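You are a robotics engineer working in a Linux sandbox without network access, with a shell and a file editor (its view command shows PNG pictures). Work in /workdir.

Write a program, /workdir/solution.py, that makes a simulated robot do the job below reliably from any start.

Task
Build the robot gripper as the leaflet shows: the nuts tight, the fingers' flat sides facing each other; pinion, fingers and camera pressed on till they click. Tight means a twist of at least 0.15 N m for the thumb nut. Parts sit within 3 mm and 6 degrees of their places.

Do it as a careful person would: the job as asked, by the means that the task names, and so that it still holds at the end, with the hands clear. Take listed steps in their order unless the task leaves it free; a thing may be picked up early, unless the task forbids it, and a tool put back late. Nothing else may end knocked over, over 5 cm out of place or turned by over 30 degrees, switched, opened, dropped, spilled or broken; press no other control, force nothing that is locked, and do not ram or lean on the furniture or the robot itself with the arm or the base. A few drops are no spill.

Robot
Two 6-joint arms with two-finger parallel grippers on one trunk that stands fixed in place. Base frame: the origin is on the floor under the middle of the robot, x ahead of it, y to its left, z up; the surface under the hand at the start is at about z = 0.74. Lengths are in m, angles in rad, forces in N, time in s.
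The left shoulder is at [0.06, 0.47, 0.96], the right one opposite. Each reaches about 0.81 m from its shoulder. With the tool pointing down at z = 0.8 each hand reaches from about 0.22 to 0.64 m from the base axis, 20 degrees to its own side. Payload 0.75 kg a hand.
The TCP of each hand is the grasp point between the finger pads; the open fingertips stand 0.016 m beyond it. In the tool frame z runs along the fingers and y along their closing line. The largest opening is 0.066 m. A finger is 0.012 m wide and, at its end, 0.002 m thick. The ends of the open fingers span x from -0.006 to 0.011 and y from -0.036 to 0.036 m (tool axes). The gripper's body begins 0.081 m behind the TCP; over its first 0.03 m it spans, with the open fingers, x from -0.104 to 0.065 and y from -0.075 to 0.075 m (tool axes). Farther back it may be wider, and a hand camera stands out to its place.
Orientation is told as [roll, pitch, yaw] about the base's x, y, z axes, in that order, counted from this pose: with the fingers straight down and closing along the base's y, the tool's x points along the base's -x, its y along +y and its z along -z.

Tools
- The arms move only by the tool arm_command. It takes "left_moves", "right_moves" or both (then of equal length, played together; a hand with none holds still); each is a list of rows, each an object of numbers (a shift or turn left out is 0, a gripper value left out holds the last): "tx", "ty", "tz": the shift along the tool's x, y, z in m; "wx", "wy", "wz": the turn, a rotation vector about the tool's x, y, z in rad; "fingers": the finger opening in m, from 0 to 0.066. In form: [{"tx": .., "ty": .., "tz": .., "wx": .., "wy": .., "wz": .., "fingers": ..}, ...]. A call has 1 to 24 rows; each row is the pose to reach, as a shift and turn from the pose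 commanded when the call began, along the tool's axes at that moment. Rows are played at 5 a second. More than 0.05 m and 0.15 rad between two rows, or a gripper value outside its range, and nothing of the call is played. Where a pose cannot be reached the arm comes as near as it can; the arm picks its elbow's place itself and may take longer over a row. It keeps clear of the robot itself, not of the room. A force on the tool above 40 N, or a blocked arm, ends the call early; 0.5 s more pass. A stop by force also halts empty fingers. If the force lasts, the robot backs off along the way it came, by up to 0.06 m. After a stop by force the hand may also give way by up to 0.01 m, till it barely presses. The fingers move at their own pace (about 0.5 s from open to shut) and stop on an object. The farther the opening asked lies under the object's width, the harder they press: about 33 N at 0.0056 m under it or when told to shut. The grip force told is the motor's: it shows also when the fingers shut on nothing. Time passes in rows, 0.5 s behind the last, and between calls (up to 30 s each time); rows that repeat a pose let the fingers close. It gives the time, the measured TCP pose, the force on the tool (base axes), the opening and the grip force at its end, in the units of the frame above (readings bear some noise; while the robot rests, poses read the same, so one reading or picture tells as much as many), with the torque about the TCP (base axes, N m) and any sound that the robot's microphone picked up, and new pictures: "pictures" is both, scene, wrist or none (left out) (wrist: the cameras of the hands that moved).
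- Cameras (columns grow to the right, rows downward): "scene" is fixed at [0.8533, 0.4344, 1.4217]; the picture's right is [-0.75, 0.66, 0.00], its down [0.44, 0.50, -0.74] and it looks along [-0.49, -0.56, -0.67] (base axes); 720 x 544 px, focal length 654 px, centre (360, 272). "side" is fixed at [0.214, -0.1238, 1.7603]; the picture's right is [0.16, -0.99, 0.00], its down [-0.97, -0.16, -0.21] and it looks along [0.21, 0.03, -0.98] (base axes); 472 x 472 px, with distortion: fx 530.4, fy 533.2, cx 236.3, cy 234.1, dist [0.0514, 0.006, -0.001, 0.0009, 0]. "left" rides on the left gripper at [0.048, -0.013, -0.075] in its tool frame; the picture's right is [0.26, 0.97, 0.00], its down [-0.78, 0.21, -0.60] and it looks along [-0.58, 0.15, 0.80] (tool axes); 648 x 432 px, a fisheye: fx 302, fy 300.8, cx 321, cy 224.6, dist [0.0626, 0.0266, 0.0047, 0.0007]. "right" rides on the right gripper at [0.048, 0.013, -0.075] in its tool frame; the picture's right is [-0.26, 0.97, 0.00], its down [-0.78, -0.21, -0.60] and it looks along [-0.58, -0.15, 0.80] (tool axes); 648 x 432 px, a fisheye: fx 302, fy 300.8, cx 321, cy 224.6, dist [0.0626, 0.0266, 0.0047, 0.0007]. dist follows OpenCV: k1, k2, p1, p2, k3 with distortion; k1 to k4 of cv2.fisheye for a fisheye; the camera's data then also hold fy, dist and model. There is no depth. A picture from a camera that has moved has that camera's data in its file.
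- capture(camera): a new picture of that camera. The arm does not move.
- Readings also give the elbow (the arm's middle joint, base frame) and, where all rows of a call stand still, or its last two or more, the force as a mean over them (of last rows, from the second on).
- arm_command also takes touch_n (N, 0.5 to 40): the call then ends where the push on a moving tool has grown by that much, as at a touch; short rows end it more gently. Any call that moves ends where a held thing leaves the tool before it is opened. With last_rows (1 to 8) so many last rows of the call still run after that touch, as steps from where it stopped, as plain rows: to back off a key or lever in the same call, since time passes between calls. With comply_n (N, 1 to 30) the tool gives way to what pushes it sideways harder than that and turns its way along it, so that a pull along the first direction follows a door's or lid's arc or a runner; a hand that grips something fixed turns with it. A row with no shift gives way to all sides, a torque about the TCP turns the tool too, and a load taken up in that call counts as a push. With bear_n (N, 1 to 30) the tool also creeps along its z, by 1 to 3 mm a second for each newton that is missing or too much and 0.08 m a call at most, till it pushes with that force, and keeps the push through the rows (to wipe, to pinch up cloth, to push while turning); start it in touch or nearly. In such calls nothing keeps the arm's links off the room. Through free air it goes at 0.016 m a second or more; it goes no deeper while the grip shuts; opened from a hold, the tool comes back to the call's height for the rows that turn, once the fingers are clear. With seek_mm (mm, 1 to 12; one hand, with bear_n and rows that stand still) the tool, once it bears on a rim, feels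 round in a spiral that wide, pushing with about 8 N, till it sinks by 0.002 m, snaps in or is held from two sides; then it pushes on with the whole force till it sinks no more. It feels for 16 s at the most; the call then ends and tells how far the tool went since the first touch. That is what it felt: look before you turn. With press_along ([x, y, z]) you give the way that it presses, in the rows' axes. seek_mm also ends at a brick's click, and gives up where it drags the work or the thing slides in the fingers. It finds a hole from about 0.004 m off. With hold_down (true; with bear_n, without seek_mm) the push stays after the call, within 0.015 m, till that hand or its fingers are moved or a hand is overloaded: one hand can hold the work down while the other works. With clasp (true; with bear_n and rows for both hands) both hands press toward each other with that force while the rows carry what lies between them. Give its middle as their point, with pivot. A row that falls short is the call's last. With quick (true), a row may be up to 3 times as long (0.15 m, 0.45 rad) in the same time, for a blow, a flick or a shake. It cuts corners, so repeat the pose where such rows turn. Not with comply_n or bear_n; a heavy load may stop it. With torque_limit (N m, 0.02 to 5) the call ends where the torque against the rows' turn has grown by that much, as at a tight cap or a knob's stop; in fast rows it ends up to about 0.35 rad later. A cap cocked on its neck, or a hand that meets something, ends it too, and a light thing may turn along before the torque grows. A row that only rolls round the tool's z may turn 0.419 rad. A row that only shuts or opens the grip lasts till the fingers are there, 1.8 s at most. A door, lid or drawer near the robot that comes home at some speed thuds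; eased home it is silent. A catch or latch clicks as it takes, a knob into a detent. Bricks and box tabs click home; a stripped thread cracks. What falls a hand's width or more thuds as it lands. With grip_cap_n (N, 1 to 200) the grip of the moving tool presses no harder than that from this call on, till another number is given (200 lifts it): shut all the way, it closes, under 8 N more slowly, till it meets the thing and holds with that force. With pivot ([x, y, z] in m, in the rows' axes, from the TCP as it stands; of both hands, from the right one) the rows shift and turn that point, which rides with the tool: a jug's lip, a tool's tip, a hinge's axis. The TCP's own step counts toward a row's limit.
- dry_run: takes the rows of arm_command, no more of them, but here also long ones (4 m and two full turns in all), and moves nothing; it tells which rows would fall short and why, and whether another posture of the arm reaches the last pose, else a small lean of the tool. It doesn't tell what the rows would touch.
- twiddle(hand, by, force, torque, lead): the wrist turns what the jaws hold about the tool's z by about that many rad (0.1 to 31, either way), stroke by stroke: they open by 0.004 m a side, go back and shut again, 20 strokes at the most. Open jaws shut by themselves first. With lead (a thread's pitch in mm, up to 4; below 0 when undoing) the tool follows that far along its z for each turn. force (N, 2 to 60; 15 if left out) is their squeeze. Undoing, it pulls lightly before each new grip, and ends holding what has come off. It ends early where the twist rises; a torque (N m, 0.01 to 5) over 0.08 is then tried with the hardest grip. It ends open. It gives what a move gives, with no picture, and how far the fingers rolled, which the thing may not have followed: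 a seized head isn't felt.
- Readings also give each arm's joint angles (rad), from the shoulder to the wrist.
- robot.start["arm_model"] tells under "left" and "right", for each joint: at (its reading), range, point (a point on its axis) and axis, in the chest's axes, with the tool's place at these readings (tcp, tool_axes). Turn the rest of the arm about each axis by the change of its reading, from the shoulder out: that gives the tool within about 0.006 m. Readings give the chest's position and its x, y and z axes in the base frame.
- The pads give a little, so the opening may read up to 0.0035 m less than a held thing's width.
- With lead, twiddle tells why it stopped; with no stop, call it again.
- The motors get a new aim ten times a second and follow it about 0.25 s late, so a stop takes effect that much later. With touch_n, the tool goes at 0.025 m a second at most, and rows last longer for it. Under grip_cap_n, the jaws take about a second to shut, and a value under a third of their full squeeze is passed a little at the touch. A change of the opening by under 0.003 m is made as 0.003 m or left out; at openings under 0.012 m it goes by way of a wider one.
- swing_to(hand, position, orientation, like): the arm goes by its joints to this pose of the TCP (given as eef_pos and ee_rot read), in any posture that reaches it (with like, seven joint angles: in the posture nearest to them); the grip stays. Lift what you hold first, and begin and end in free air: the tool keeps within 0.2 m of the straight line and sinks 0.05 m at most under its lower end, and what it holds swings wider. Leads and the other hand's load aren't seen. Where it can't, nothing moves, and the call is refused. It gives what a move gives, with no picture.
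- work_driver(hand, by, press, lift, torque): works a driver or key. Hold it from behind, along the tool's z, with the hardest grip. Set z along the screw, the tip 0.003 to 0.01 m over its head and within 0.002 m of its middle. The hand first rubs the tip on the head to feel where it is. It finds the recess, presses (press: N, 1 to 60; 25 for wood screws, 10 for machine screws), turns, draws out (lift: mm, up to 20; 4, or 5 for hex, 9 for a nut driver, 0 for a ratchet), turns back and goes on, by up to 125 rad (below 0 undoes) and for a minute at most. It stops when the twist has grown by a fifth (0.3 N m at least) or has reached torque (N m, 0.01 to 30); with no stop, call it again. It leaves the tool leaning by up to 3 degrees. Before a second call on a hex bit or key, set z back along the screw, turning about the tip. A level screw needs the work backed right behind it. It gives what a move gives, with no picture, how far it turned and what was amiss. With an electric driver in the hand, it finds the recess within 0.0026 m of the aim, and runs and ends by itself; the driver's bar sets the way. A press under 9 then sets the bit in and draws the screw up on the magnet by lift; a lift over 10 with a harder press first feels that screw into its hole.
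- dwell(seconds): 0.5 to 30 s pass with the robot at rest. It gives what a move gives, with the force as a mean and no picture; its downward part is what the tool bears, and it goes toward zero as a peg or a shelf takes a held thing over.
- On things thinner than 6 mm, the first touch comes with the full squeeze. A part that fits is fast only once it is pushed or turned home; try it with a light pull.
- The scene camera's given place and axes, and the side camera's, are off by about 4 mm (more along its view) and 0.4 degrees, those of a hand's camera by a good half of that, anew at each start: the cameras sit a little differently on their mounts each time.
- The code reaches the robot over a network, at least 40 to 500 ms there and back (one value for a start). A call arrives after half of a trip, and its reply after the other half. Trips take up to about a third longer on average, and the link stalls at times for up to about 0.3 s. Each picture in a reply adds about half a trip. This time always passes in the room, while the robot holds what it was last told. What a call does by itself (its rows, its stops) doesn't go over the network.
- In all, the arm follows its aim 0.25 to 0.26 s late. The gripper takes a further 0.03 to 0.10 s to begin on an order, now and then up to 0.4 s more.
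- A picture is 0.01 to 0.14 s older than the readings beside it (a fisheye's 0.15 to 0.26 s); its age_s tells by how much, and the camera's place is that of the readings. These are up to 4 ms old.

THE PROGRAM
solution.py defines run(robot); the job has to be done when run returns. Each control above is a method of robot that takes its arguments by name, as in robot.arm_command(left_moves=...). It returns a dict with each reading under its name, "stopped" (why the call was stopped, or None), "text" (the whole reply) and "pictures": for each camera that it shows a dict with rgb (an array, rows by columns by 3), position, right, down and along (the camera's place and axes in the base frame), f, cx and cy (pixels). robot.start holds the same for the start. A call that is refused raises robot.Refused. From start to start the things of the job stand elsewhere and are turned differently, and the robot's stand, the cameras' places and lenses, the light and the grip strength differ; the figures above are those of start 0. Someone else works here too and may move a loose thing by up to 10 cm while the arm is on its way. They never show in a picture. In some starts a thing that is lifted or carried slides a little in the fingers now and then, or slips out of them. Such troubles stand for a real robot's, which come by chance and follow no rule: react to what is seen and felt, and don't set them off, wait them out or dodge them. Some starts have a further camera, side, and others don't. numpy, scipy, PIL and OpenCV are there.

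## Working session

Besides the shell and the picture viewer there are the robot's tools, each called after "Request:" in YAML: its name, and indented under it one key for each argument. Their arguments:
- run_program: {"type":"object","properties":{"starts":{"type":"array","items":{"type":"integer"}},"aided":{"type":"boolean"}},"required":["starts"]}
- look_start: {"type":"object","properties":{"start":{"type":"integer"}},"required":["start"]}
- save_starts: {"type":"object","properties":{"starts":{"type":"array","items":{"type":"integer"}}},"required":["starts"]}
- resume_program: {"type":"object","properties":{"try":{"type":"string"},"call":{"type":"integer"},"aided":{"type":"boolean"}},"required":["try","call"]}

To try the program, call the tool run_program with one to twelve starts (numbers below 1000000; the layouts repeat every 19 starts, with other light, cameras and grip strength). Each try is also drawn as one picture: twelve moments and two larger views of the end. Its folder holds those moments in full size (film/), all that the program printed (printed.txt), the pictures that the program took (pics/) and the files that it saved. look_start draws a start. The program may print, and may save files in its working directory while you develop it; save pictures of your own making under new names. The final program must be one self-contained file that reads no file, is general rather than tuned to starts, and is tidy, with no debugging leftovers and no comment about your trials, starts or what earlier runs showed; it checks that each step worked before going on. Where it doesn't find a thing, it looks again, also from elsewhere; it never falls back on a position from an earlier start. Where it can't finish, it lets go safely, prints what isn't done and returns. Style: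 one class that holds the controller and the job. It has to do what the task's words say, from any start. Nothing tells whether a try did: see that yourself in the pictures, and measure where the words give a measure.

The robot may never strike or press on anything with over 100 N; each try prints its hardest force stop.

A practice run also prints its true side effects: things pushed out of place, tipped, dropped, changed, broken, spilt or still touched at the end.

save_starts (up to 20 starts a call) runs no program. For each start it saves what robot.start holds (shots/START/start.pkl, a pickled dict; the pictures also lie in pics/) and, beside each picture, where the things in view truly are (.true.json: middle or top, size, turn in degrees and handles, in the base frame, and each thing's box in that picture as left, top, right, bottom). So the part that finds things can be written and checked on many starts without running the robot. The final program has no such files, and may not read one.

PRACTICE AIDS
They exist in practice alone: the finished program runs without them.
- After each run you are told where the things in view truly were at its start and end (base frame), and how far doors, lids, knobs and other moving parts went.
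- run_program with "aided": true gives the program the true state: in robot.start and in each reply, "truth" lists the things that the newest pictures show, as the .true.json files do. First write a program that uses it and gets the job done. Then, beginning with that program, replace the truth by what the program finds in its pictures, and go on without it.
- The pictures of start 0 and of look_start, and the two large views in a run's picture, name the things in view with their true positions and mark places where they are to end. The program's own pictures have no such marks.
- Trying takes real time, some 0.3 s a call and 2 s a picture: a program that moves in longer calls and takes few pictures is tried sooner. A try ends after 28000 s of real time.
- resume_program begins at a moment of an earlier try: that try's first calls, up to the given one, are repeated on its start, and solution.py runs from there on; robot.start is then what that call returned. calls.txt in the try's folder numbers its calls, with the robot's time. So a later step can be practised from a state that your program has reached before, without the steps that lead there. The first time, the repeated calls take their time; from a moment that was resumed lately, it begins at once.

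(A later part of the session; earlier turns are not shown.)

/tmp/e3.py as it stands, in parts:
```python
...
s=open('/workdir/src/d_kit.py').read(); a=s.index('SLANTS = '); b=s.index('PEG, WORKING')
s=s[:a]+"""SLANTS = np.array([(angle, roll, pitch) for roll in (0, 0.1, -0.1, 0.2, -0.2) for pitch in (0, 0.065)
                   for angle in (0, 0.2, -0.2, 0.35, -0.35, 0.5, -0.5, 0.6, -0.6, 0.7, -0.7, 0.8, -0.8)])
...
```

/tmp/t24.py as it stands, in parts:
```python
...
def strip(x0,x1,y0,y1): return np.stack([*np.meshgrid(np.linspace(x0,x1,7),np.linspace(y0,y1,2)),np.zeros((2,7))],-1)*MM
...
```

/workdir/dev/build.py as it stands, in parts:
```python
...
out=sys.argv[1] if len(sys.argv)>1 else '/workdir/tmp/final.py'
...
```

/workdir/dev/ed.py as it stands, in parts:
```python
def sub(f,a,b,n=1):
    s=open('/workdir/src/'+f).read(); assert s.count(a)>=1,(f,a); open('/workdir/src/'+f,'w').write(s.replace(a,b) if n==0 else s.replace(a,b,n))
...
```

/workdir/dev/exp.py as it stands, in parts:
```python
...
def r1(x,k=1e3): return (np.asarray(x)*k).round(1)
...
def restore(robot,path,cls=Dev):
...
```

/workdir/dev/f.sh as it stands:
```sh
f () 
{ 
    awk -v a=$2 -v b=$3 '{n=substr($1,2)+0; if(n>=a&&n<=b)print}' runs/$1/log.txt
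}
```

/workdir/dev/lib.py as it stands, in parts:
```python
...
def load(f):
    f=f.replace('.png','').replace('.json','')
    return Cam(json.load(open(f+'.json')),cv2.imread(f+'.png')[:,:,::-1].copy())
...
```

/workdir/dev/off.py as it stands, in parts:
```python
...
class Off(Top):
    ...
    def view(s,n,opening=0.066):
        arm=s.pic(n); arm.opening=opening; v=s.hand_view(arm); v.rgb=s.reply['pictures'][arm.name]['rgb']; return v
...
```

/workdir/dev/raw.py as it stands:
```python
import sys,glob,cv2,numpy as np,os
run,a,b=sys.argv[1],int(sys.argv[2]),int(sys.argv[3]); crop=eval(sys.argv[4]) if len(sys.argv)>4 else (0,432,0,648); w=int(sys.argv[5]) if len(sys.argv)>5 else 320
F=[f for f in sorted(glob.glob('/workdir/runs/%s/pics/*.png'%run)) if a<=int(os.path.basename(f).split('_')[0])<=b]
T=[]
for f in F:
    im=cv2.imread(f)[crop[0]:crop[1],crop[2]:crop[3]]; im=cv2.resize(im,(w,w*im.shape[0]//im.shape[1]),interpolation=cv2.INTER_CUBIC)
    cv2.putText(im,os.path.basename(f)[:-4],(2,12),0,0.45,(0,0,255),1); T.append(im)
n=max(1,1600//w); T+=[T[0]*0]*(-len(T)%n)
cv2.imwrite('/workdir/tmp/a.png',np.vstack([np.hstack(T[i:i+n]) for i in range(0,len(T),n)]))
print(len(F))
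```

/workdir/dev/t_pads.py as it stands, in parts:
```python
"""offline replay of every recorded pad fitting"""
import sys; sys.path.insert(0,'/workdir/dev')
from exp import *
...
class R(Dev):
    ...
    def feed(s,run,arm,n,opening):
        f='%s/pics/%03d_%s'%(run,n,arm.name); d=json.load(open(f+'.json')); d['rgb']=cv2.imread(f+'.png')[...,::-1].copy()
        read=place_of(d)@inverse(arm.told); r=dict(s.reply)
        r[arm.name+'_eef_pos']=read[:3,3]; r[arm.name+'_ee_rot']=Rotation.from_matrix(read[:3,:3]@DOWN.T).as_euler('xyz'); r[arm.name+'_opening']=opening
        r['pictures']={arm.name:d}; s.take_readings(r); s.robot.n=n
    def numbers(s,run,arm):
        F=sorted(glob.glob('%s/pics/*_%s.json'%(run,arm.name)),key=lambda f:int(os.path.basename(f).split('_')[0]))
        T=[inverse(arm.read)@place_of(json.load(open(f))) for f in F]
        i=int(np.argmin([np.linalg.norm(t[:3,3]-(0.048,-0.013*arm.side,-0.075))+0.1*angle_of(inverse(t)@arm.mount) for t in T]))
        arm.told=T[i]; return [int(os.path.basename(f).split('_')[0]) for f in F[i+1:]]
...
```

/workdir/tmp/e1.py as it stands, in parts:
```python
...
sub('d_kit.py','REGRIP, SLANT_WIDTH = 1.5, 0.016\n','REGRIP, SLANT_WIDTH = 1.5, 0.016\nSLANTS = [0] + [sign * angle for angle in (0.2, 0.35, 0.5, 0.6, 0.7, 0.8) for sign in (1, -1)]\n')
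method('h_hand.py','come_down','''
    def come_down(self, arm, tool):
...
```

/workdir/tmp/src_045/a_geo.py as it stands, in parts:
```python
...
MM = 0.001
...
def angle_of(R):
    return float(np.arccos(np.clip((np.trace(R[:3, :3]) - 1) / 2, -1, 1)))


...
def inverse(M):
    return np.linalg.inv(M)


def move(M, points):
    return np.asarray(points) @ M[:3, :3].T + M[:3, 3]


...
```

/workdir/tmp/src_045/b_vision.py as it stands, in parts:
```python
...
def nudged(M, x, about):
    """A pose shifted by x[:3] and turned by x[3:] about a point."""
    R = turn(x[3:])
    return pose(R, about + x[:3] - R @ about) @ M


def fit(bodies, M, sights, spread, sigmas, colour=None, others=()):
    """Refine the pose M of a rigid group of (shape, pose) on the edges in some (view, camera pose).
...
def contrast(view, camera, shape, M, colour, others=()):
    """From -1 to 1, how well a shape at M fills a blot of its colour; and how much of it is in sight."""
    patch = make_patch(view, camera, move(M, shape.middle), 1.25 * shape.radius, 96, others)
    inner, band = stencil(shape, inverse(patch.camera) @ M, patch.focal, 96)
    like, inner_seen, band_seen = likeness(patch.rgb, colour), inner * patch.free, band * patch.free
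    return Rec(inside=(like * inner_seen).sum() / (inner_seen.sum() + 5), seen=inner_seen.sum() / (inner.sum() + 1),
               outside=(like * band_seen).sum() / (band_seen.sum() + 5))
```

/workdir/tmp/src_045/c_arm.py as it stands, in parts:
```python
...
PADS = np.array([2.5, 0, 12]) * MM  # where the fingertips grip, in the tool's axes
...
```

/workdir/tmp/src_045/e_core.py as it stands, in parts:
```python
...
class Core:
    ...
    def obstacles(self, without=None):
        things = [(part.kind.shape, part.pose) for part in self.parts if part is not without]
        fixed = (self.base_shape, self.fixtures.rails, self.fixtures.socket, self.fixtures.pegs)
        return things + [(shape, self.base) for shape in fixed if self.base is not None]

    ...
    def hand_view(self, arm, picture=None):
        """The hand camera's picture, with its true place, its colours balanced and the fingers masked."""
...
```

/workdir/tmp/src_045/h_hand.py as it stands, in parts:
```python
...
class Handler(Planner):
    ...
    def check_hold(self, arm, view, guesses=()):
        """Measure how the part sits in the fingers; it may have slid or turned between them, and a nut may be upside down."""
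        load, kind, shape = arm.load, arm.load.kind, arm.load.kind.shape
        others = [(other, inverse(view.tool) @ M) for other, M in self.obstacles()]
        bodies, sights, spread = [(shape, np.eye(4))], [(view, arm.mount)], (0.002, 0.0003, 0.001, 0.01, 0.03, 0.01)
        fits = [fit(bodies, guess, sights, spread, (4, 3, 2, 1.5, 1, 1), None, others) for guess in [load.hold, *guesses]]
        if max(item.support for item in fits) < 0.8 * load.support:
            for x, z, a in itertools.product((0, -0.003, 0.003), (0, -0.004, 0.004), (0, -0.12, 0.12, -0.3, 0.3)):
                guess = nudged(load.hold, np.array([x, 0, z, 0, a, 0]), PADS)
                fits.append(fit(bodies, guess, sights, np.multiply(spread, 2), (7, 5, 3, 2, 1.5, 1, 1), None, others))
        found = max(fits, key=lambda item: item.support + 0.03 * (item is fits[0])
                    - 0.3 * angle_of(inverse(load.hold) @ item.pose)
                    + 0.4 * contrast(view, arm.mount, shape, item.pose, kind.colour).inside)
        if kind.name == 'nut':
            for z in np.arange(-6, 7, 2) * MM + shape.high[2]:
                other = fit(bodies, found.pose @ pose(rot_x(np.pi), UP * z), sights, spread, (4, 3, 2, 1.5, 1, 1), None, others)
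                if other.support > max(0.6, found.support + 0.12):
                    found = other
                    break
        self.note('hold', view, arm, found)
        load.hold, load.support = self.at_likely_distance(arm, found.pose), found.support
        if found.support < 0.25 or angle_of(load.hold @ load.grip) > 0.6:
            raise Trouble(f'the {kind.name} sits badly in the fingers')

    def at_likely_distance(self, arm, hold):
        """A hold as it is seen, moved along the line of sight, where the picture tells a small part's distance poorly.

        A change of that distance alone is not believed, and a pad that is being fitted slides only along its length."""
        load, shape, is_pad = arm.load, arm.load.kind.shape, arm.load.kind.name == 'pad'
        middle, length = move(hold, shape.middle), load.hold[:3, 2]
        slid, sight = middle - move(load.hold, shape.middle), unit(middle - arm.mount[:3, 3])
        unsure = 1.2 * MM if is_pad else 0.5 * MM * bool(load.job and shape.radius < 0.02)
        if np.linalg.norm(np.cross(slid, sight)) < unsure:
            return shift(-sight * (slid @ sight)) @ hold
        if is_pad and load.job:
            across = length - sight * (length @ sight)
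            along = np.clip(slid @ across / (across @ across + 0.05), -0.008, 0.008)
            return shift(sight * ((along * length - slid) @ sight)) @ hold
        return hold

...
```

```bash
cd /workdir && python - <<'E'
import glob,re,numpy as np
for f in sorted(glob.glob('runs/04[0-6]_start*/log.txt')):
    L=open(f).read().split('\n'); name=None; prev=None; first=True
    for i,l in enumerate(L):
        m=re.search(r'MOVE (\w+) (\w+) (\w+)',l)
        if m: name=m.group(1); fin=m.group(3); first=True; prev=None
        m=re.search(r'  hold sup (\S+) n (\d+) in (\S+) \[(.*?)\]',l)
        if m:
            v=np.array(m.group(4).split(),float)
            if not first and np.linalg.norm(v[:3])>2.6:
                nxt=next((x for x in L[i:] if 'TROUBLE' in x or 'DONE' in x or 'MOVE' in x or 'STARTED' in x),'')
                tries=[x for x in L[i:L.index(nxt,i)] if 'TRY' in x]
                print(f[5:17].replace('_start',':').strip('/l'),l[1:].split()[0],name,fin,'sup %s>%s in %s>%s'%(prev[0],m.group(1),prev[1],m.group(3)),v,'tries',len(tries),nxt[nxt.index(']')+2:][:36])
            prev=(m.group(1),m.group(3)); first=False
E
```

```text
040:50 650 camera final sup 0.56>0.50 in 0.88>0.93 [-0.4 -0.3 -2.8 -0.6  1.2  0.1] tries 2 DONE 15 camera cpu 240 mem 247
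040:60 648 pad final sup 0.47>0.62 in 0.98>0.88 [ 0.7  3.1  5.7  2.9  0.1 -0.1] tries 10 TROUBLE the pad does not go on
040:74 799 camera final sup 0.58>0.52 in 0.90>0.95 [-0.5  0.1 -4.3 -0.3  2.3  0. ] tries 4 DONE 15 camera cpu 341 mem 248
040:93 671 pad final sup 0.55>0.58 in 0.93>0.93 [-0.3 -0.4 -4.2 -3.2  0.  -0.4] tries 16 DONE 14 pad cpu 261 mem 240
040:93 672 pad final sup 0.58>0.65 in 0.93>0.91 [ 0.   4.3 -2.8 10.6 -0.1  0.9] tries 15 DONE 14 pad cpu 261 mem 240
042:103 583 pad final sup 0.77>0.68 in 0.88>0.87 [-0.7 -2.6 -3.4 -2.6 -0.   0.1] tries 5 DONE 13 pad cpu 143 mem 258
042:76 243 nut final sup 0.76>0.79 in 0.81>0.83 [-2.   1.9  0.   0.5  0.5 -0. ] tries 1 STARTED [-0.3 -0.2  6.1] 13 
042:89 214 keeper final sup 0.86>0.85 in 0.97>0.96 [ 0.3  1.4  2.2 -0.   0.2 -0.1] tries 12 DONE 5 keeper cpu 91 mem 241
043:122 110 track final sup 0.81>0.83 in 0.85>0.82 [ 0.   0.3 -3.5  0.5 -0.1 -0. ] tries 5 DONE 1 track cpu 42 mem 238
043:122 642 pad final sup 0.75>0.71 in 0.86>0.87 [-0.6 -2.8 -3.9 -2.1 -0.   0. ] tries 3 DONE 13 pad cpu 121 mem 242
043:122 643 pad final sup 0.71>0.70 in 0.87>0.85 [-0.4 -2.2 -3.8 -0.2  0.1  0.2] tries 3 DONE 13 pad cpu 121 mem 242
043:77 155 keeper final sup 0.52>0.65 in 0.80>0.77 [ 0.8 -1.4 -3.5 -2.5 -0.3 -0.5] tries 3 TROUBLE the keeper is not on its pla
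043:81 96 track final sup 0.80>0.82 in 0.79>0.79 [-0.1  0.  -3.1 -0.3  0.3  0. ] tries 6 DONE 1 track cpu 33 mem 261
043:81 98 track final sup 0.81>0.83 in 0.78>0.80 [-0.2 -0.1 -3.3 -0.4  0.8  0.1] tries 5 DONE 1 track cpu 33 mem 261
043:87 657 pad final sup 0.64>0.66 in 0.92>0.89 [-0.3 -0.1 -3.9 -2.8 -0.2  0.3] tries 7 DONE 14 pad cpu 113 mem 246
043:87 658 pad final sup 0.66>0.66 in 0.89>0.89 [-0.4  0.5 -3.4  0.1 -0.3  0.5] tries 7 DONE 14 pad cpu 113 mem 246
043:87 659 pad final sup 0.66>0.61 in 0.89>0.92 [-0.3  0.4 -2.9  0.2  0.  -0. ] tries 6 DONE 14 pad cpu 113 mem 246
043:87 660 pad final sup 0.61>0.71 in 0.92>0.93 [-0.6  0.4 -4.  -0.1 -0.1 -0.2] tries 5 DONE 14 pad cpu 113 mem 246
043:87 661 pad final sup 0.71>0.70 in 0.93>0.91 [-0.5  0.4 -3.9 -0.2 -0.1 -0.3] tries 4 DONE 14 pad cpu 113 mem 246
043:87 662 pad final sup 0.70>0.69 in 0.91>0.91 [-0.6  0.6 -4.   0.1 -0.2  0.3] tries 3 DONE 14 pad cpu 113 mem 246
043:87 668 pad final sup 0.67>0.60 in 0.89>0.94 [ 0.4  1.5  5.6  7.3  0.3 -0. ] tries 0 DONE 14 pad cpu 113 mem 246
043:88 641 pad final sup 0.67>0.61 in 0.92>0.90 [-0.3 -0.1 -3.4 -0.3 -0.1  0.1] tries 2 DONE 14 pad cpu 105 mem 243
046:111 235 nut final sup 0.73>0.72 in 0.78>0.77 [-2.5  1.4  0.3  0.   0.1  0. ] tries 0 STARTED [-0.4  0.1  5.8] 16 
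046:116 139 rack final sup 0.60>0.51 in 0.77>0.69 [-0.3 -0.1  3.1 -0.  -3.5 -0.1] tries 2 TROUBLE the rack does not go on
046:119 135 pinion final sup 0.54>0.42 in 0.64>0.88 [-3.  -1.4 -4.  -2.3  3.2  0. ] tries 4 TROUBLE the pinion does not go home
046:119 262 keeper down sup 0.65>0.71 in -0.04>0.79 [-0.2  0.3 -2.7 -2.2 -0.3 -0.6] tries 0 MOVE keeper right final [0, 0] elbow
046:119 672 pad final sup 0.65>0.67 in 0.86>0.86 [ 0.3 -0.5  6.6 -5.9  0.2 -0. ] tries 0 DONE 14 pad cpu 156 mem 243
046:137 54 servo final sup 0.67>0.66 in 0.68>0.55 [-0.1  0.5 -5.2  0.9  0.1 -0. ] tries 2 DONE 0 servo cpu 26 mem 227
046:139 598 pad final sup 0.62>0.57 in 0.84>0.82 [ 0.1  1.6  2.5  0.4  0.8 -0.9] tries 0 DONE 13 pad cpu 117 mem 238
046:141 603 pad final sup 0.72>0.67 in 0.86>0.87 [-0.5 -2.2 -2.6 -3.1 -0.1 -0.1] tries 3 DONE 13 pad cpu 143 mem 258
046:141 631 pad final sup 0.73>0.56 in 0.87>0.89 [-0.4 -2.  -1.9 -3.9 -0.2  0.1] tries 2 DONE 14 pad cpu 153 mem 258
```

```bash
cd /workdir && . dev/f.sh; for a in "046_start111 178 203" "046_start116 115 140" "046_start137 606 631"; do echo == $a; f $a | grep "TRY\|SINK\|TROUB\|MOVE\|shut" | cut -c1-150; done
```

```text
== 046_start111 178 203
[182 463] MOVE keeper left down [11, 8] elbow [np.float64(0.53), np.float64(1.21)] w 15 [ 0.  15.   3.5]
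[186 476] shut left [ 0.9 -1.2  0.5  0.1  0.3 -0.1] open 14.0 of 15.0 24.0
[192 487] MOVE keeper right final [0, 0] elbow [np.float64(0.75), np.float64(1.13)] w 15 [0.  0.  3.5]
[197 501] shut right [ 1.   0.3  0.9 -0.1 -0.  -0. ] open 13.0 of 15.0 24.3
[200 509] TRY keeper 1 [-0.2  0.8] aim [0. 0.] z 8.8 [ 0.1 -0.4 -0.6] enc 832.3 Fz 4.0 bias [ 0.2 -0.6  0.2] 
[201 512] TRY keeper 2 [-0.5  0.5] aim [0. 0.] z 0.2 [-0.6 -0.1 -0.3] enc 822.5 Fz 16.0 bias [ 0.4 -0.8  0.2] 
[202 515] TRY keeper 3 [0.9 0.3] aim [ 0.  -0.2] z 0.7 [-0.1  0.2 -0.4] enc 822.6 Fz 11.6 bias [ 0.  -1.2  0.2] 
[203 518] TRY keeper 4 [ 1.3 -1. ] aim [ 0.  -0.2] z 0.4 [-0.2  0.1  0.2] enc 823.4 Fz 13.5 bias [-0.4 -0.9  0.2] 
[203 518] TROUBLE the keeper does not go on
== 046_start116 115 140
[115 282] shut right [-0.5 -0.2 -0.6 -0.1 -0.3  0.1] open 19.2 of 20.0 32.8
[118 290] TRY rack 1 [-0.2  0.4] aim [0. 0.] z 7.1 [-0.2  0.2 -0. ] enc 840.5 Fz 1.6 bias [ 0.1 -0.3  1.4] 
[119 293] TRY rack 2 [0.1 0.1] aim [0. 0.] z -4.8 [-0.1  0.2 -0.1] enc 828.5 Fz 2.6 bias [ 0.1 -0.3  1.4] 
[121 296] SINK left -0.4 F [-0.2  0.   8.4] [ 1 20  9  0 -4 -1] 
[129 312] MOVE rack right final [6, 8] elbow [np.float64(1.07), np.float64(0.84)] w 20 [ 0. 10. 13.]
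[133 326] shut right [ 0.8 -0.   1.5  0.1 -0.1 -0. ] open 19.2 of 20.0 32.8
[137 341] TRY rack 1 [-1.   0.5] aim [0. 0.] z 7.8 [-0.  -1.4 -0. ] enc 838.8 Fz 2.3 bias [ 0.9 -0.4  1.1] 
[138 344] TRY rack 2 [-1.7  1.3] aim [0. 0.] z 2.0 [-1.4  0.8 -0.1] enc 829.8 Fz 5.6 bias [ 1.7 -1.   1.1] 
[139 348] TRY rack 3 [ 6.6 -0.9] aim [0. 0.] z 9.1 [ 1.2  2.9 -0.2] enc 835.5 Fz 15.0 bias [-0.8 -0.6  1.1] 
[140 351] TRY rack 4 [ 5.  -1.5] aim [0. 0.] z 8.7 [0.4 2.4 0.3] enc 835.3 Fz 15.5 bias [-2.8 -0.1  1.1] 
[140 351] TROUBLE the rack does not go on
== 046_start137 606 631
[609 1799] shut left [-0.  -1.   1.6 -0.1 -0.2 -0.2] open 14.8 of 16.0 29.3
[612 1810] TRY finger 1 [-2.8  2.1] aim [0. 0.] z 4.9 [-0.2 -0.1  0.3] enc 864.8 Fz 0.9 bias [ 2.2 -1.7  3.3] 
[613 1814] TRY finger 2 [ 0.9 -0.4] aim [0. 0.] z 0.9 [-0.5 -0.5  0. ] enc 860.5 Fz 8.5 bias [ 1.6 -1.3  3.3] 
[614 1817] TRY finger 3 [ 0.4 -0. ] aim [0. 0.] z 0.3 [-0.1 -0.3  0.1] enc 860.0 Fz 8.4 bias [ 1.4 -1.2  3.3] 
[615 1821] TRY finger 4 [ 0.4 -0.1] aim [-0.2  0. ] z 0.2 [ 0.2 -0.1  0.2] enc 859.9 Fz 11.0 bias [ 1.2 -1.1  3.3] 
[616 1825] TRY finger 5 [-0.4  0.3] aim [-0.5  0. ] z -2.2 [-0.   0.1  0.6] enc 857.5 Fz 2.2 bias [ 1.2 -1.3  3.3] 
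[617 1828] TRY finger 6 [ 0.7 -0.6] aim [-0.5 -0.2] z 1.2 [-0.3 -0.5  0.2] enc 860.8 Fz 8.8 bias [ 0.8 -1.   3.3] 
[618 1832] TRY finger 7 [-0.5  0. ] aim [-0.5 -0.2] z 0.5 [ 0.  -0.1  0.1] enc 860.0 Fz 8.4 bias [ 0.7 -1.1  3.3] 
[619 1836] TRY finger 8 [-0.3  0.7] aim [0.  0.8] z -0.7 [-0.   0.1  0.2] enc 857.0 Fz 3.1 bias [ 0.9 -1.2  3.3] 
[620 1840] TRY finger 9 [-0.7 -2.5] aim [-0.5 -0.8] z 2.0 [-0.4 -0.3 -0.2] enc 861.5 Fz 11.8 bias [ 1.  -0.7  3.3] 
[621 1843] TRY finger 10 [-0.8 -0.4] aim [-0.5 -0.8] z 0.9 [ 0.   0.  -0.2] enc 860.6 Fz 8.3 bias [ 1.  -0.8  3.3] 
[622 1847] TRY finger 11 [-0.3  0.8] aim [0.5 0.8] z 0.2 [ 0.   0.2 -0.1] enc 860.1 Fz 5.3 bias [ 1.5 -1.   3.3] 
[623 1851] TRY finger 12 [-0.5 -2.3] aim [-0.2 -0.8] z 2.0 [-0.1 -0.   0.3] enc 861.4 Fz 12.1 bias [ 1.5 -0.6  3.3] 
[624 1855] TRY finger 13 [-0.5  0. ] aim [-0.2 -0.8] z 0.5 [ 0.2 -0.1  0. ] enc 860.1 Fz 10.2 bias [ 1.5 -0.8  3.3] 
[625 1858] TRY finger 14 [0.3 0.9] aim [0.8 0.8] z 0.4 [0.1 0.  0.1] enc 859.9 Fz 7.7 bias [ 1.6 -0.8  3.3] 
[626 1862] TRY finger 15 [-0.1 -0.6] aim [-0.2 -1. ] z 1.5 [0.  0.2 0.4] enc 860.9 Fz 8.6 bias [ 1.6 -0.8  3.3] 
[627 1865] TRY finger 16 [-0.1  0.8] aim [1.  0.5] z 0.4 [-0.2  0.1 -0.2] enc 859.8 Fz 11.1 bias [ 1.9 -0.9  3.3] 
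[628 1869] TRY finger 17 [1.2 0.7] aim [1.  0.5] z 1.4 [ 0.4 -0.2 -0.1] enc 860.6 Fz 9.8 bias [ 1.9 -1.2  3.3] 
[629 1873] TRY finger 18 [-0.1  0.1] aim [-0.2 -1. ] z 0.5 [0.2 0.1 0.2] enc 859.9 Fz 9.1 bias [ 1.9 -1.4  3.3] 
[630 1876] TRY finger 19 [ 0.6 -0.5] aim [-0.2 -1. ] z 1.1 [-0.2 -0.4 -0.2] enc 860.5 Fz 12.0 bias [ 1.6 -1.4  3.3] 
[631 1880] TRY finger 20 [-0.6 -0.2] aim [-0.5 -1. ] z 0.9 [0.1 0.1 0. ] enc 860.3 Fz 9.5 bias [ 1.6 -1.5  3.3] 
[631 1880] TROUBLE the finger does not go on
```

```bash
cd /workdir && cat > dev/t_119.py <<'E'
import sys; sys.path.insert(0,'/workdir/dev')
from t_pads import *
run='/workdir/runs/046_start119'
c=restore(Rec(start={},Refused=Exception),run+'/ck_held2.pkl',R)
arm=[a for a in c.arms if a.load][0]; N=c.numbers(run,arm); load=arm.load; op=arm.opening
allN=sorted(int(os.path.basename(f).split('_')[0]) for f in glob.glob(run+'/pics/*_right.json')); i=allN.index(N[0]); print(allN[i-14:i+1])
hold0=load.hold.copy(); shape=load.kind.shape
def cands(view):
    others=[(o,inverse(view.tool)@M) for o,M in c.obstacles()]
    bodies,sights,spread=[(shape,np.eye(4))],[(view,arm.mount)],(0.002,0.0003,0.001,0.01,0.03,0.01)
    fits=[fit(bodies,load.hold,sights,spread,(4,3,2,1.5,1,1),None,others)]
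    for x,z,a in itertools.product((0,-0.003,0.003),(0,-0.004,0.004),(0,-0.12,0.12,-0.3,0.3)):
        fits.append(fit(bodies,nudged(load.hold,np.array([x,0,z,0,a,0]),PADS),sights,np.multiply(spread,2),(7,5,3,2,1.5,1,1),None,others))
    rows=[]
    for k,f in enumerate(fits):
        t=contrast(view,arm.mount,shape,f.pose,load.kind.colour); an=angle_of(inverse(load.hold)@f.pose)
        rows.append((f.support+0.03*(k==0)-0.3*an+0.4*t.inside,k,f.support,t.inside,t.outside,an,r1(move(f.pose,shape.middle)-move(load.hold,shape.middle))))
    for r in sorted(rows,key=lambda r:-r[0])[:4]+rows[:1]: print('  %.2f k%d sup %.2f in %.2f out %.2f ang %.2f'%r[:6],r[6])
for n in allN[i-int(sys.argv[1]):i-int(sys.argv[2])]:
    c.feed(run,arm,n,op); v=c.hand_view(arm); print(n); cands(v)
    if n==allN[i-int(sys.argv[1])]:
        load.support=0.5; c.check_hold(arm,v); print('hold',r1(move(load.hold,shape.middle)-move(hold0,shape.middle)),load.support)
E
. dev/f.sh; f 046_start119 130 173 | grep "#\|ck" | grep -v assembly | cut -c1-30 | tr '\n' ';'; echo; python dev/t_119.py 1 1; python dev/raw.py 046_start119 140 200 "(60,300,200,460)" 260
```

```text
[130 361] hover 0.92 [-0.7  0.;[133 366]   hold sup 0.54 n 12;[133 366] ck held2 133;[135 377]   hold sup 0.42 n 10;[136 381]   hold sup 0.37 n 11;[137 384]   hold sup 0.35 n 11;[146 397]   hold sup 0.33 n 11;[155 412]   hold sup 0.39 n 11;[167 431] inspect pinion 0.93 ;[169 442] hover 0.87 [-0.2  0.;[172 447]   hold sup 0.54 n 10;[172 447] ck held2 172;[173 450]   hold sup 0.55 n 10;
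[165, 168, 170, 171, 173, 181, 182, 191, 192, 198, 200, 205, 207, 210, 212]
18
```

View /workdir/tmp/a.png

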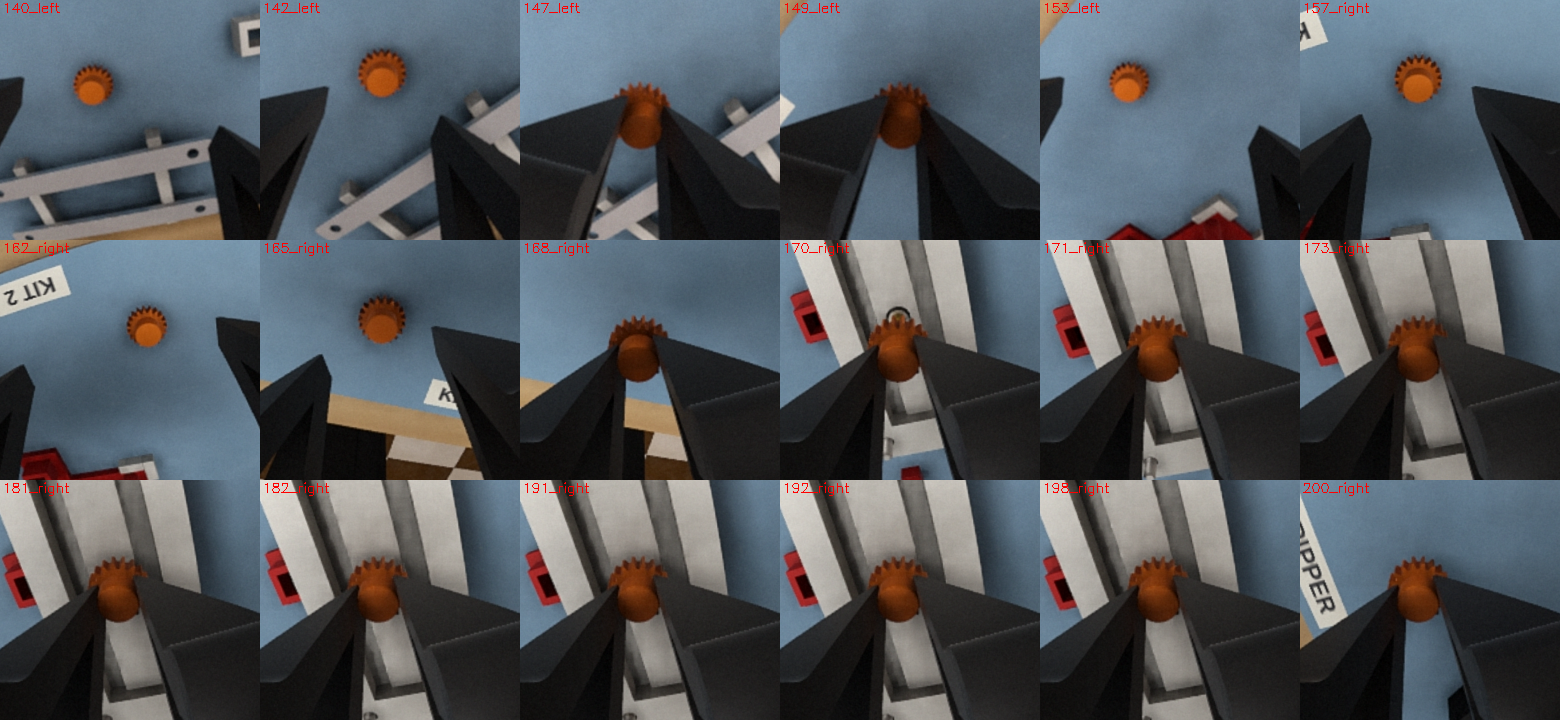

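```bash
cd /workdir && python dev/t_119.py 13 9
```

```text
[165, 168, 170, 171, 173, 181, 182, 191, 192, 198, 200, 205, 207, 210, 212]
168
  0.78 k32 sup 0.56 in 0.63 out -0.99 ang 0.09 [ 3.1  0.5 -2.5]
  0.78 k11 sup 0.52 in 0.65 out -0.99 ang 0.01 [ 1.6 -0.2  0.7]
  0.77 k31 sup 0.52 in 0.64 out -0.99 ang 0.02 [ 2.  -0.1 -0.3]
  0.77 k33 sup 0.52 in 0.63 out -0.99 ang 0.01 [ 1.9 -0.1  0.2]
  0.50 k0 sup 0.19 in 0.73 out -0.96 ang 0.02 [ 0.5 -0.1  0.7]
hold [ 3.1  0.5 -2.5] 0.5574265739216321
170
  0.79 k0 sup 0.48 in 0.72 out -0.98 ang 0.02 [ 0.2  0.1 -0.2]
  0.75 k2 sup 0.47 in 0.74 out -0.97 ang 0.06 [ 0.9  0.3 -2. ]
  0.74 k1 sup 0.47 in 0.71 out -0.98 ang 0.04 [ 0.2  0.  -0.1]
  0.73 k26 sup 0.40 in 0.85 out -0.88 ang 0.01 [-1.7 -0.8  2.7]
  0.79 k0 sup 0.48 in 0.72 out -0.98 ang 0.02 [ 0.2  0.1 -0.2]
171
  0.81 k26 sup 0.48 in 0.84 out -0.90 ang 0.00 [-1.7 -0.9  2.8]
  0.79 k0 sup 0.49 in 0.70 out -0.97 ang 0.01 [ 0.3  0.1 -0.4]
  0.77 k2 sup 0.51 in 0.70 out -0.98 ang 0.07 [ 1.2  0.5 -2.5]
  0.73 k1 sup 0.47 in 0.68 out -0.97 ang 0.01 [ 0.5  0.2 -0.7]
  0.79 k0 sup 0.49 in 0.70 out -0.97 ang 0.01 [ 0.3  0.1 -0.4]
173
  0.82 k28 sup 0.49 in 0.84 out -0.86 ang 0.02 [-2.  -1.1  3.3]
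  0.79 k27 sup 0.46 in 0.87 out -0.79 ang 0.03 [-2.1 -1.   3. ]
  0.77 k0 sup 0.47 in 0.71 out -0.99 ang 0.02 [ 0.1  0.  -0.1]
  0.77 k36 sup 0.51 in 0.68 out -0.99 ang 0.03 [ 1.2  0.5 -2.4]
  0.77 k0 sup 0.47 in 0.71 out -0.99 ang 0.02 [ 0.1  0.  -0.1]
```

```bash
cd /workdir && cat > /tmp/e2.py <<'E'
import sys; sys.path.insert(0,'/workdir/dev')
from ed import *
sub('h_hand.py','''        found = max(fits, key=lambda item: item.support + 0.03 * (item is fits[0])
                    - 0.3 * angle_of(inverse(load.hold) @ item.pose)
                    + 0.4 * contrast(view, arm.mount, shape, item.pose, kind.colour).inside)
''','''        found = max(fits, key=lambda item: item.support + 0.03 * (item is fits[0]) + self.hold_merit(arm, view, item.pose))
''')
sub('h_hand.py','''    def at_likely_distance(''','''    def hold_merit(self, arm, view, hold):
        """How well a hold fills the blot of the part's colour, less a cost for being far from the last hold."""
        kind, change = arm.load.kind, inverse(arm.load.hold) @ hold
        fill, slid = contrast(view, arm.mount, kind.shape, hold, kind.colour), move(change, kind.shape.middle) - kind.shape.middle
        return 0.4 * (fill.inside - fill.outside) - 0.3 * angle_of(change) - 0.008 * np.linalg.norm(slid) / MM

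    def at_likely_distance(''')
E
python /tmp/e2.py && cat > dev/t_holds.py <<'E'
"""old and new choice among in-hand fits, on all recorded fittings"""
import sys; sys.path.insert(0,'/workdir/dev')
from t_pads import *
class Old(R):
    def hold_merit(s,arm,view,hold):
        k=arm.load.kind; return 0.4*contrast(view,arm.mount,k.shape,hold,k.colour).inside-0.3*angle_of(inverse(arm.load.hold)@hold)
tot=0
for run in sorted(glob.glob('/workdir/runs/'+sys.argv[1])):
    if not os.path.exists(run+'/log.txt'): continue
    L=open(run+'/log.txt').read().split('\n')
    for k in range(16):
        i=[j for j,l in enumerate(L) if 'ck held%d '%k in l]
        if not i or not os.path.exists(run+'/ck_held%d.pkl'%k): continue
        n=0
        for l in L[i[-1]+1:]:
            if any(w in l for w in('PLACED','TROUBLE','PRESS','STARTED','STROKE','DONE','anchor')) and ('PRESS' not in l or k not in(13,14)) or not l: break
            n+='  hold sup' in l
        res=[]
        for cls in (Old,R):
            c=restore(Rec(start={},Refused=Exception),run+'/ck_held%d.pkl'%k,cls) if cls is Old else c
            if cls is Old:
                arm=[a for a in c.arms if a.load][0]; N=c.numbers(run,arm); h0,s0,op=arm.load.hold.copy(),arm.load.support,arm.opening; views=[]
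                for m in N[:min(n,6)]: c.feed(run,arm,m,op); views.append(c.hand_view(arm))
            c.__class__=cls; arm.load.hold,arm.load.support=h0.copy(),s0; out=[]; mid=arm.load.kind.shape.middle
            for v in views:
                try: c.check_hold(arm,v)
                except Trouble: pass
                out.append(np.r_[(move(arm.load.hold,mid)-move(h0,mid))*1e3,np.degrees(angle_of(inverse(h0)@arm.load.hold)),arm.load.support])
            res.append(np.array(out))
        tot+=len(views)
        if len(views) and np.abs(res[0]-res[1])[:,:4].max()>0.8:
            j=np.abs(res[0]-res[1])[:,:4].max(1).argmax(); print(run[-12:],k,arm.load.kind.name,N[j],'old',res[0][j].round(1),'new',res[1][j].round(1),flush=True)
print('pictures',tot)
E
(timeout 560 python dev/t_holds.py '04[02]_start*' > /tmp/h1.txt 2>&1 &) ; timeout 560 python dev/t_holds.py '04[36]_start*' > /tmp/h2.txt 2>&1; cat /tmp/h1.txt /tmp/h2.txt | cut -c1-200; python dev/t_100.py | grep "OFF\|hold" | sed -n 9,10p
```

```text
/040_start68 14 pad 714 old [-0.2 -0.3 -0.1  1.4  0.5] new [ 0.1  0.5 -0.   0.4  0.5]
/040_start93 14 pad 737 old [ 1.9  1.  -1.7  6.5  0.6] new [ 2.2  0.7 -1.6  7.9  0.6]
pictures 1492
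/043_start88 14 pad 711 old [ 0.1 -0.2  0.   0.5  0.5] new [ 0.3 -0.2  0.1  1.5  0.6]
/043_start90 14 pad 721 old [0.  0.1 0.  1.1 0.6] new [-0.1  0.1 -0.1  0.2  0.6]
pictures 1486
  hold sup 0.62 n 87 in 0.84 [-0.1  0.7  3.4  0.7 -0.3 -0.6] #14
OFF [-0.4 -1.2 -3.2] [ 0.8 -0.  -0.1] enc 884.1
```

```bash
cd /workdir && python dev/build.py /workdir/solution.py && cp solution.py tmp/final_047.py && rm -rf tmp/src_047 && cp -r src tmp/src_047 && python /tmp/t10.py 2>&1 | tail -5 | cut -c1-160; diff tmp/final_044.py solution.py; python -c "
import importlib.util as u; s=u.spec_from_file_location('s','/workdir/solution.py'); m=u.module_from_spec(s); s.loader.exec_module(m); print('loads',m.run)"
```

```text
unused attr None
2381 lines; longest 130 over 130: []
ok 7
trouble Trouble('the hand met something beside the nut') 9
[-1.1  0.3 -4.5]
log [4. 0. 0.]
trouble Trouble('the pad cannot reach its place as it is held') 1
628a629,631
> # The upper end of a finger's tip, which a pad hides when it is on.
> FINGER_TIP = make_shape([block(-5.45, 5.45, -6.9, -2.1, 54, 64.8)])
> 
1715,1717c1718
<         """Measure how the part sits in the fingers; it may have slid or turned between them, and a nut may be upside down.
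< 
<         The picture tells a small part's distance poorly, so a change of that alone is not believed."""
---
>         """Measure how the part sits in the fingers; it may have slid or turned between them, and a nut may be upside down."""
1726,1728c1727
<         found = max(fits, key=lambda item: item.support + 0.03 * (item is fits[0])
<                     - 0.3 * angle_of(inverse(load.hold) @ item.pose)
<                     + 0.4 * contrast(view, arm.mount, shape, item.pose, kind.colour).inside)
---
>         found = max(fits, key=lambda item: item.support + 0.03 * (item is fits[0]) + self.hold_merit(arm, view, item.pose))
1735,1739c1734
<         middle = move(found.pose, shape.middle)
<         slid, sight = middle - move(load.hold, shape.middle), unit(middle - arm.mount[:3, 3])
<         unsure = 1.2 * MM if kind.name == 'pad' else 0.5 * MM * bool(load.job and shape.radius < 0.02)
<         only_depth = np.linalg.norm(np.cross(slid, sight)) < unsure
<         load.hold, load.support = shift(-sight * (slid @ sight) * only_depth) @ found.pose, found.support
---
>         load.hold, load.support = self.at_likely_distance(arm, found.pose), found.support
1742a1738,1759
>     def hold_merit(self, arm, view, hold):
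>         """How well a hold fills the blot of the part's colour, less a cost for being far from the last hold."""
>         kind, change = arm.load.kind, inverse(arm.load.hold) @ hold
>         fill, slid = contrast(view, arm.mount, kind.shape, hold, kind.colour), move(change, kind.shape.middle) - kind.shape.middle
>         return 0.4 * (fill.inside - fill.outside) - 0.3 * angle_of(change) - 0.008 * np.linalg.norm(slid) / MM
> 
>     def at_likely_distance(self, arm, hold):
>         """A hold as it is seen, moved along the line of sight, where the picture tells a small part's distance poorly.
> 
>         A change of that distance alone is not believed, and a pad that is being fitted slides only along its length."""
>         load, shape, is_pad = arm.load, arm.load.kind.shape, arm.load.kind.name == 'pad'
>         middle, length = move(hold, shape.middle), load.hold[:3, 2]
>         slid, sight = middle - move(load.hold, shape.middle), unit(middle - arm.mount[:3, 3])
>         unsure = 1.2 * MM if is_pad else 0.5 * MM * bool(load.job and shape.radius < 0.02)
>         if np.linalg.norm(np.cross(slid, sight)) < unsure:
>             return shift(-sight * (slid @ sight)) @ hold
>         if is_pad and load.job:
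>             across = length - sight * (length @ sight)
>             along = np.clip(slid @ across / (across @ across + 0.05), -0.008, 0.008)
>             return shift(sight * ((along * length - slid) @ sight)) @ hold
>         return hold
> 
2062c2079,2085
<         if job.kind.snug and off[2] > job.step.depth / 2:
---
>         if job.step.name == 'pad':
>             return self.covers_tip(arm, job, off)
>         return np.hypot(*off[:2]) < job.kind.play and -0.004 < off[2] < job.kind.drop + 0.0035
> 
>     def covers_tip(self, arm, job, off):
>         """Whether a pad that was pressed down is on the finger's tip, or still on its rim; beside it, it is taken back."""
>         if off[2] > job.step.depth / 2:
2065c2088,2092
<         return np.hypot(*off[:2]) < job.kind.play and (job.kind.snug or -0.004 < off[2] < job.kind.drop + 0.0035)
---
>         view, finger = self.hand_view(arm), self.on_slider(job.step.slider)[1]
>         shows = contrast(view, inverse(job.base) @ view.camera, FINGER_TIP, finger.place, 'red').inside > -0.75
>         if shows or np.hypot(*off[:2]) > job.kind.play or off[2] < -0.01:
>             raise RuntimeError('the pad went down beside the finger')
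>         return True
loads <function run at 0x7fd1a6523ba0>
```

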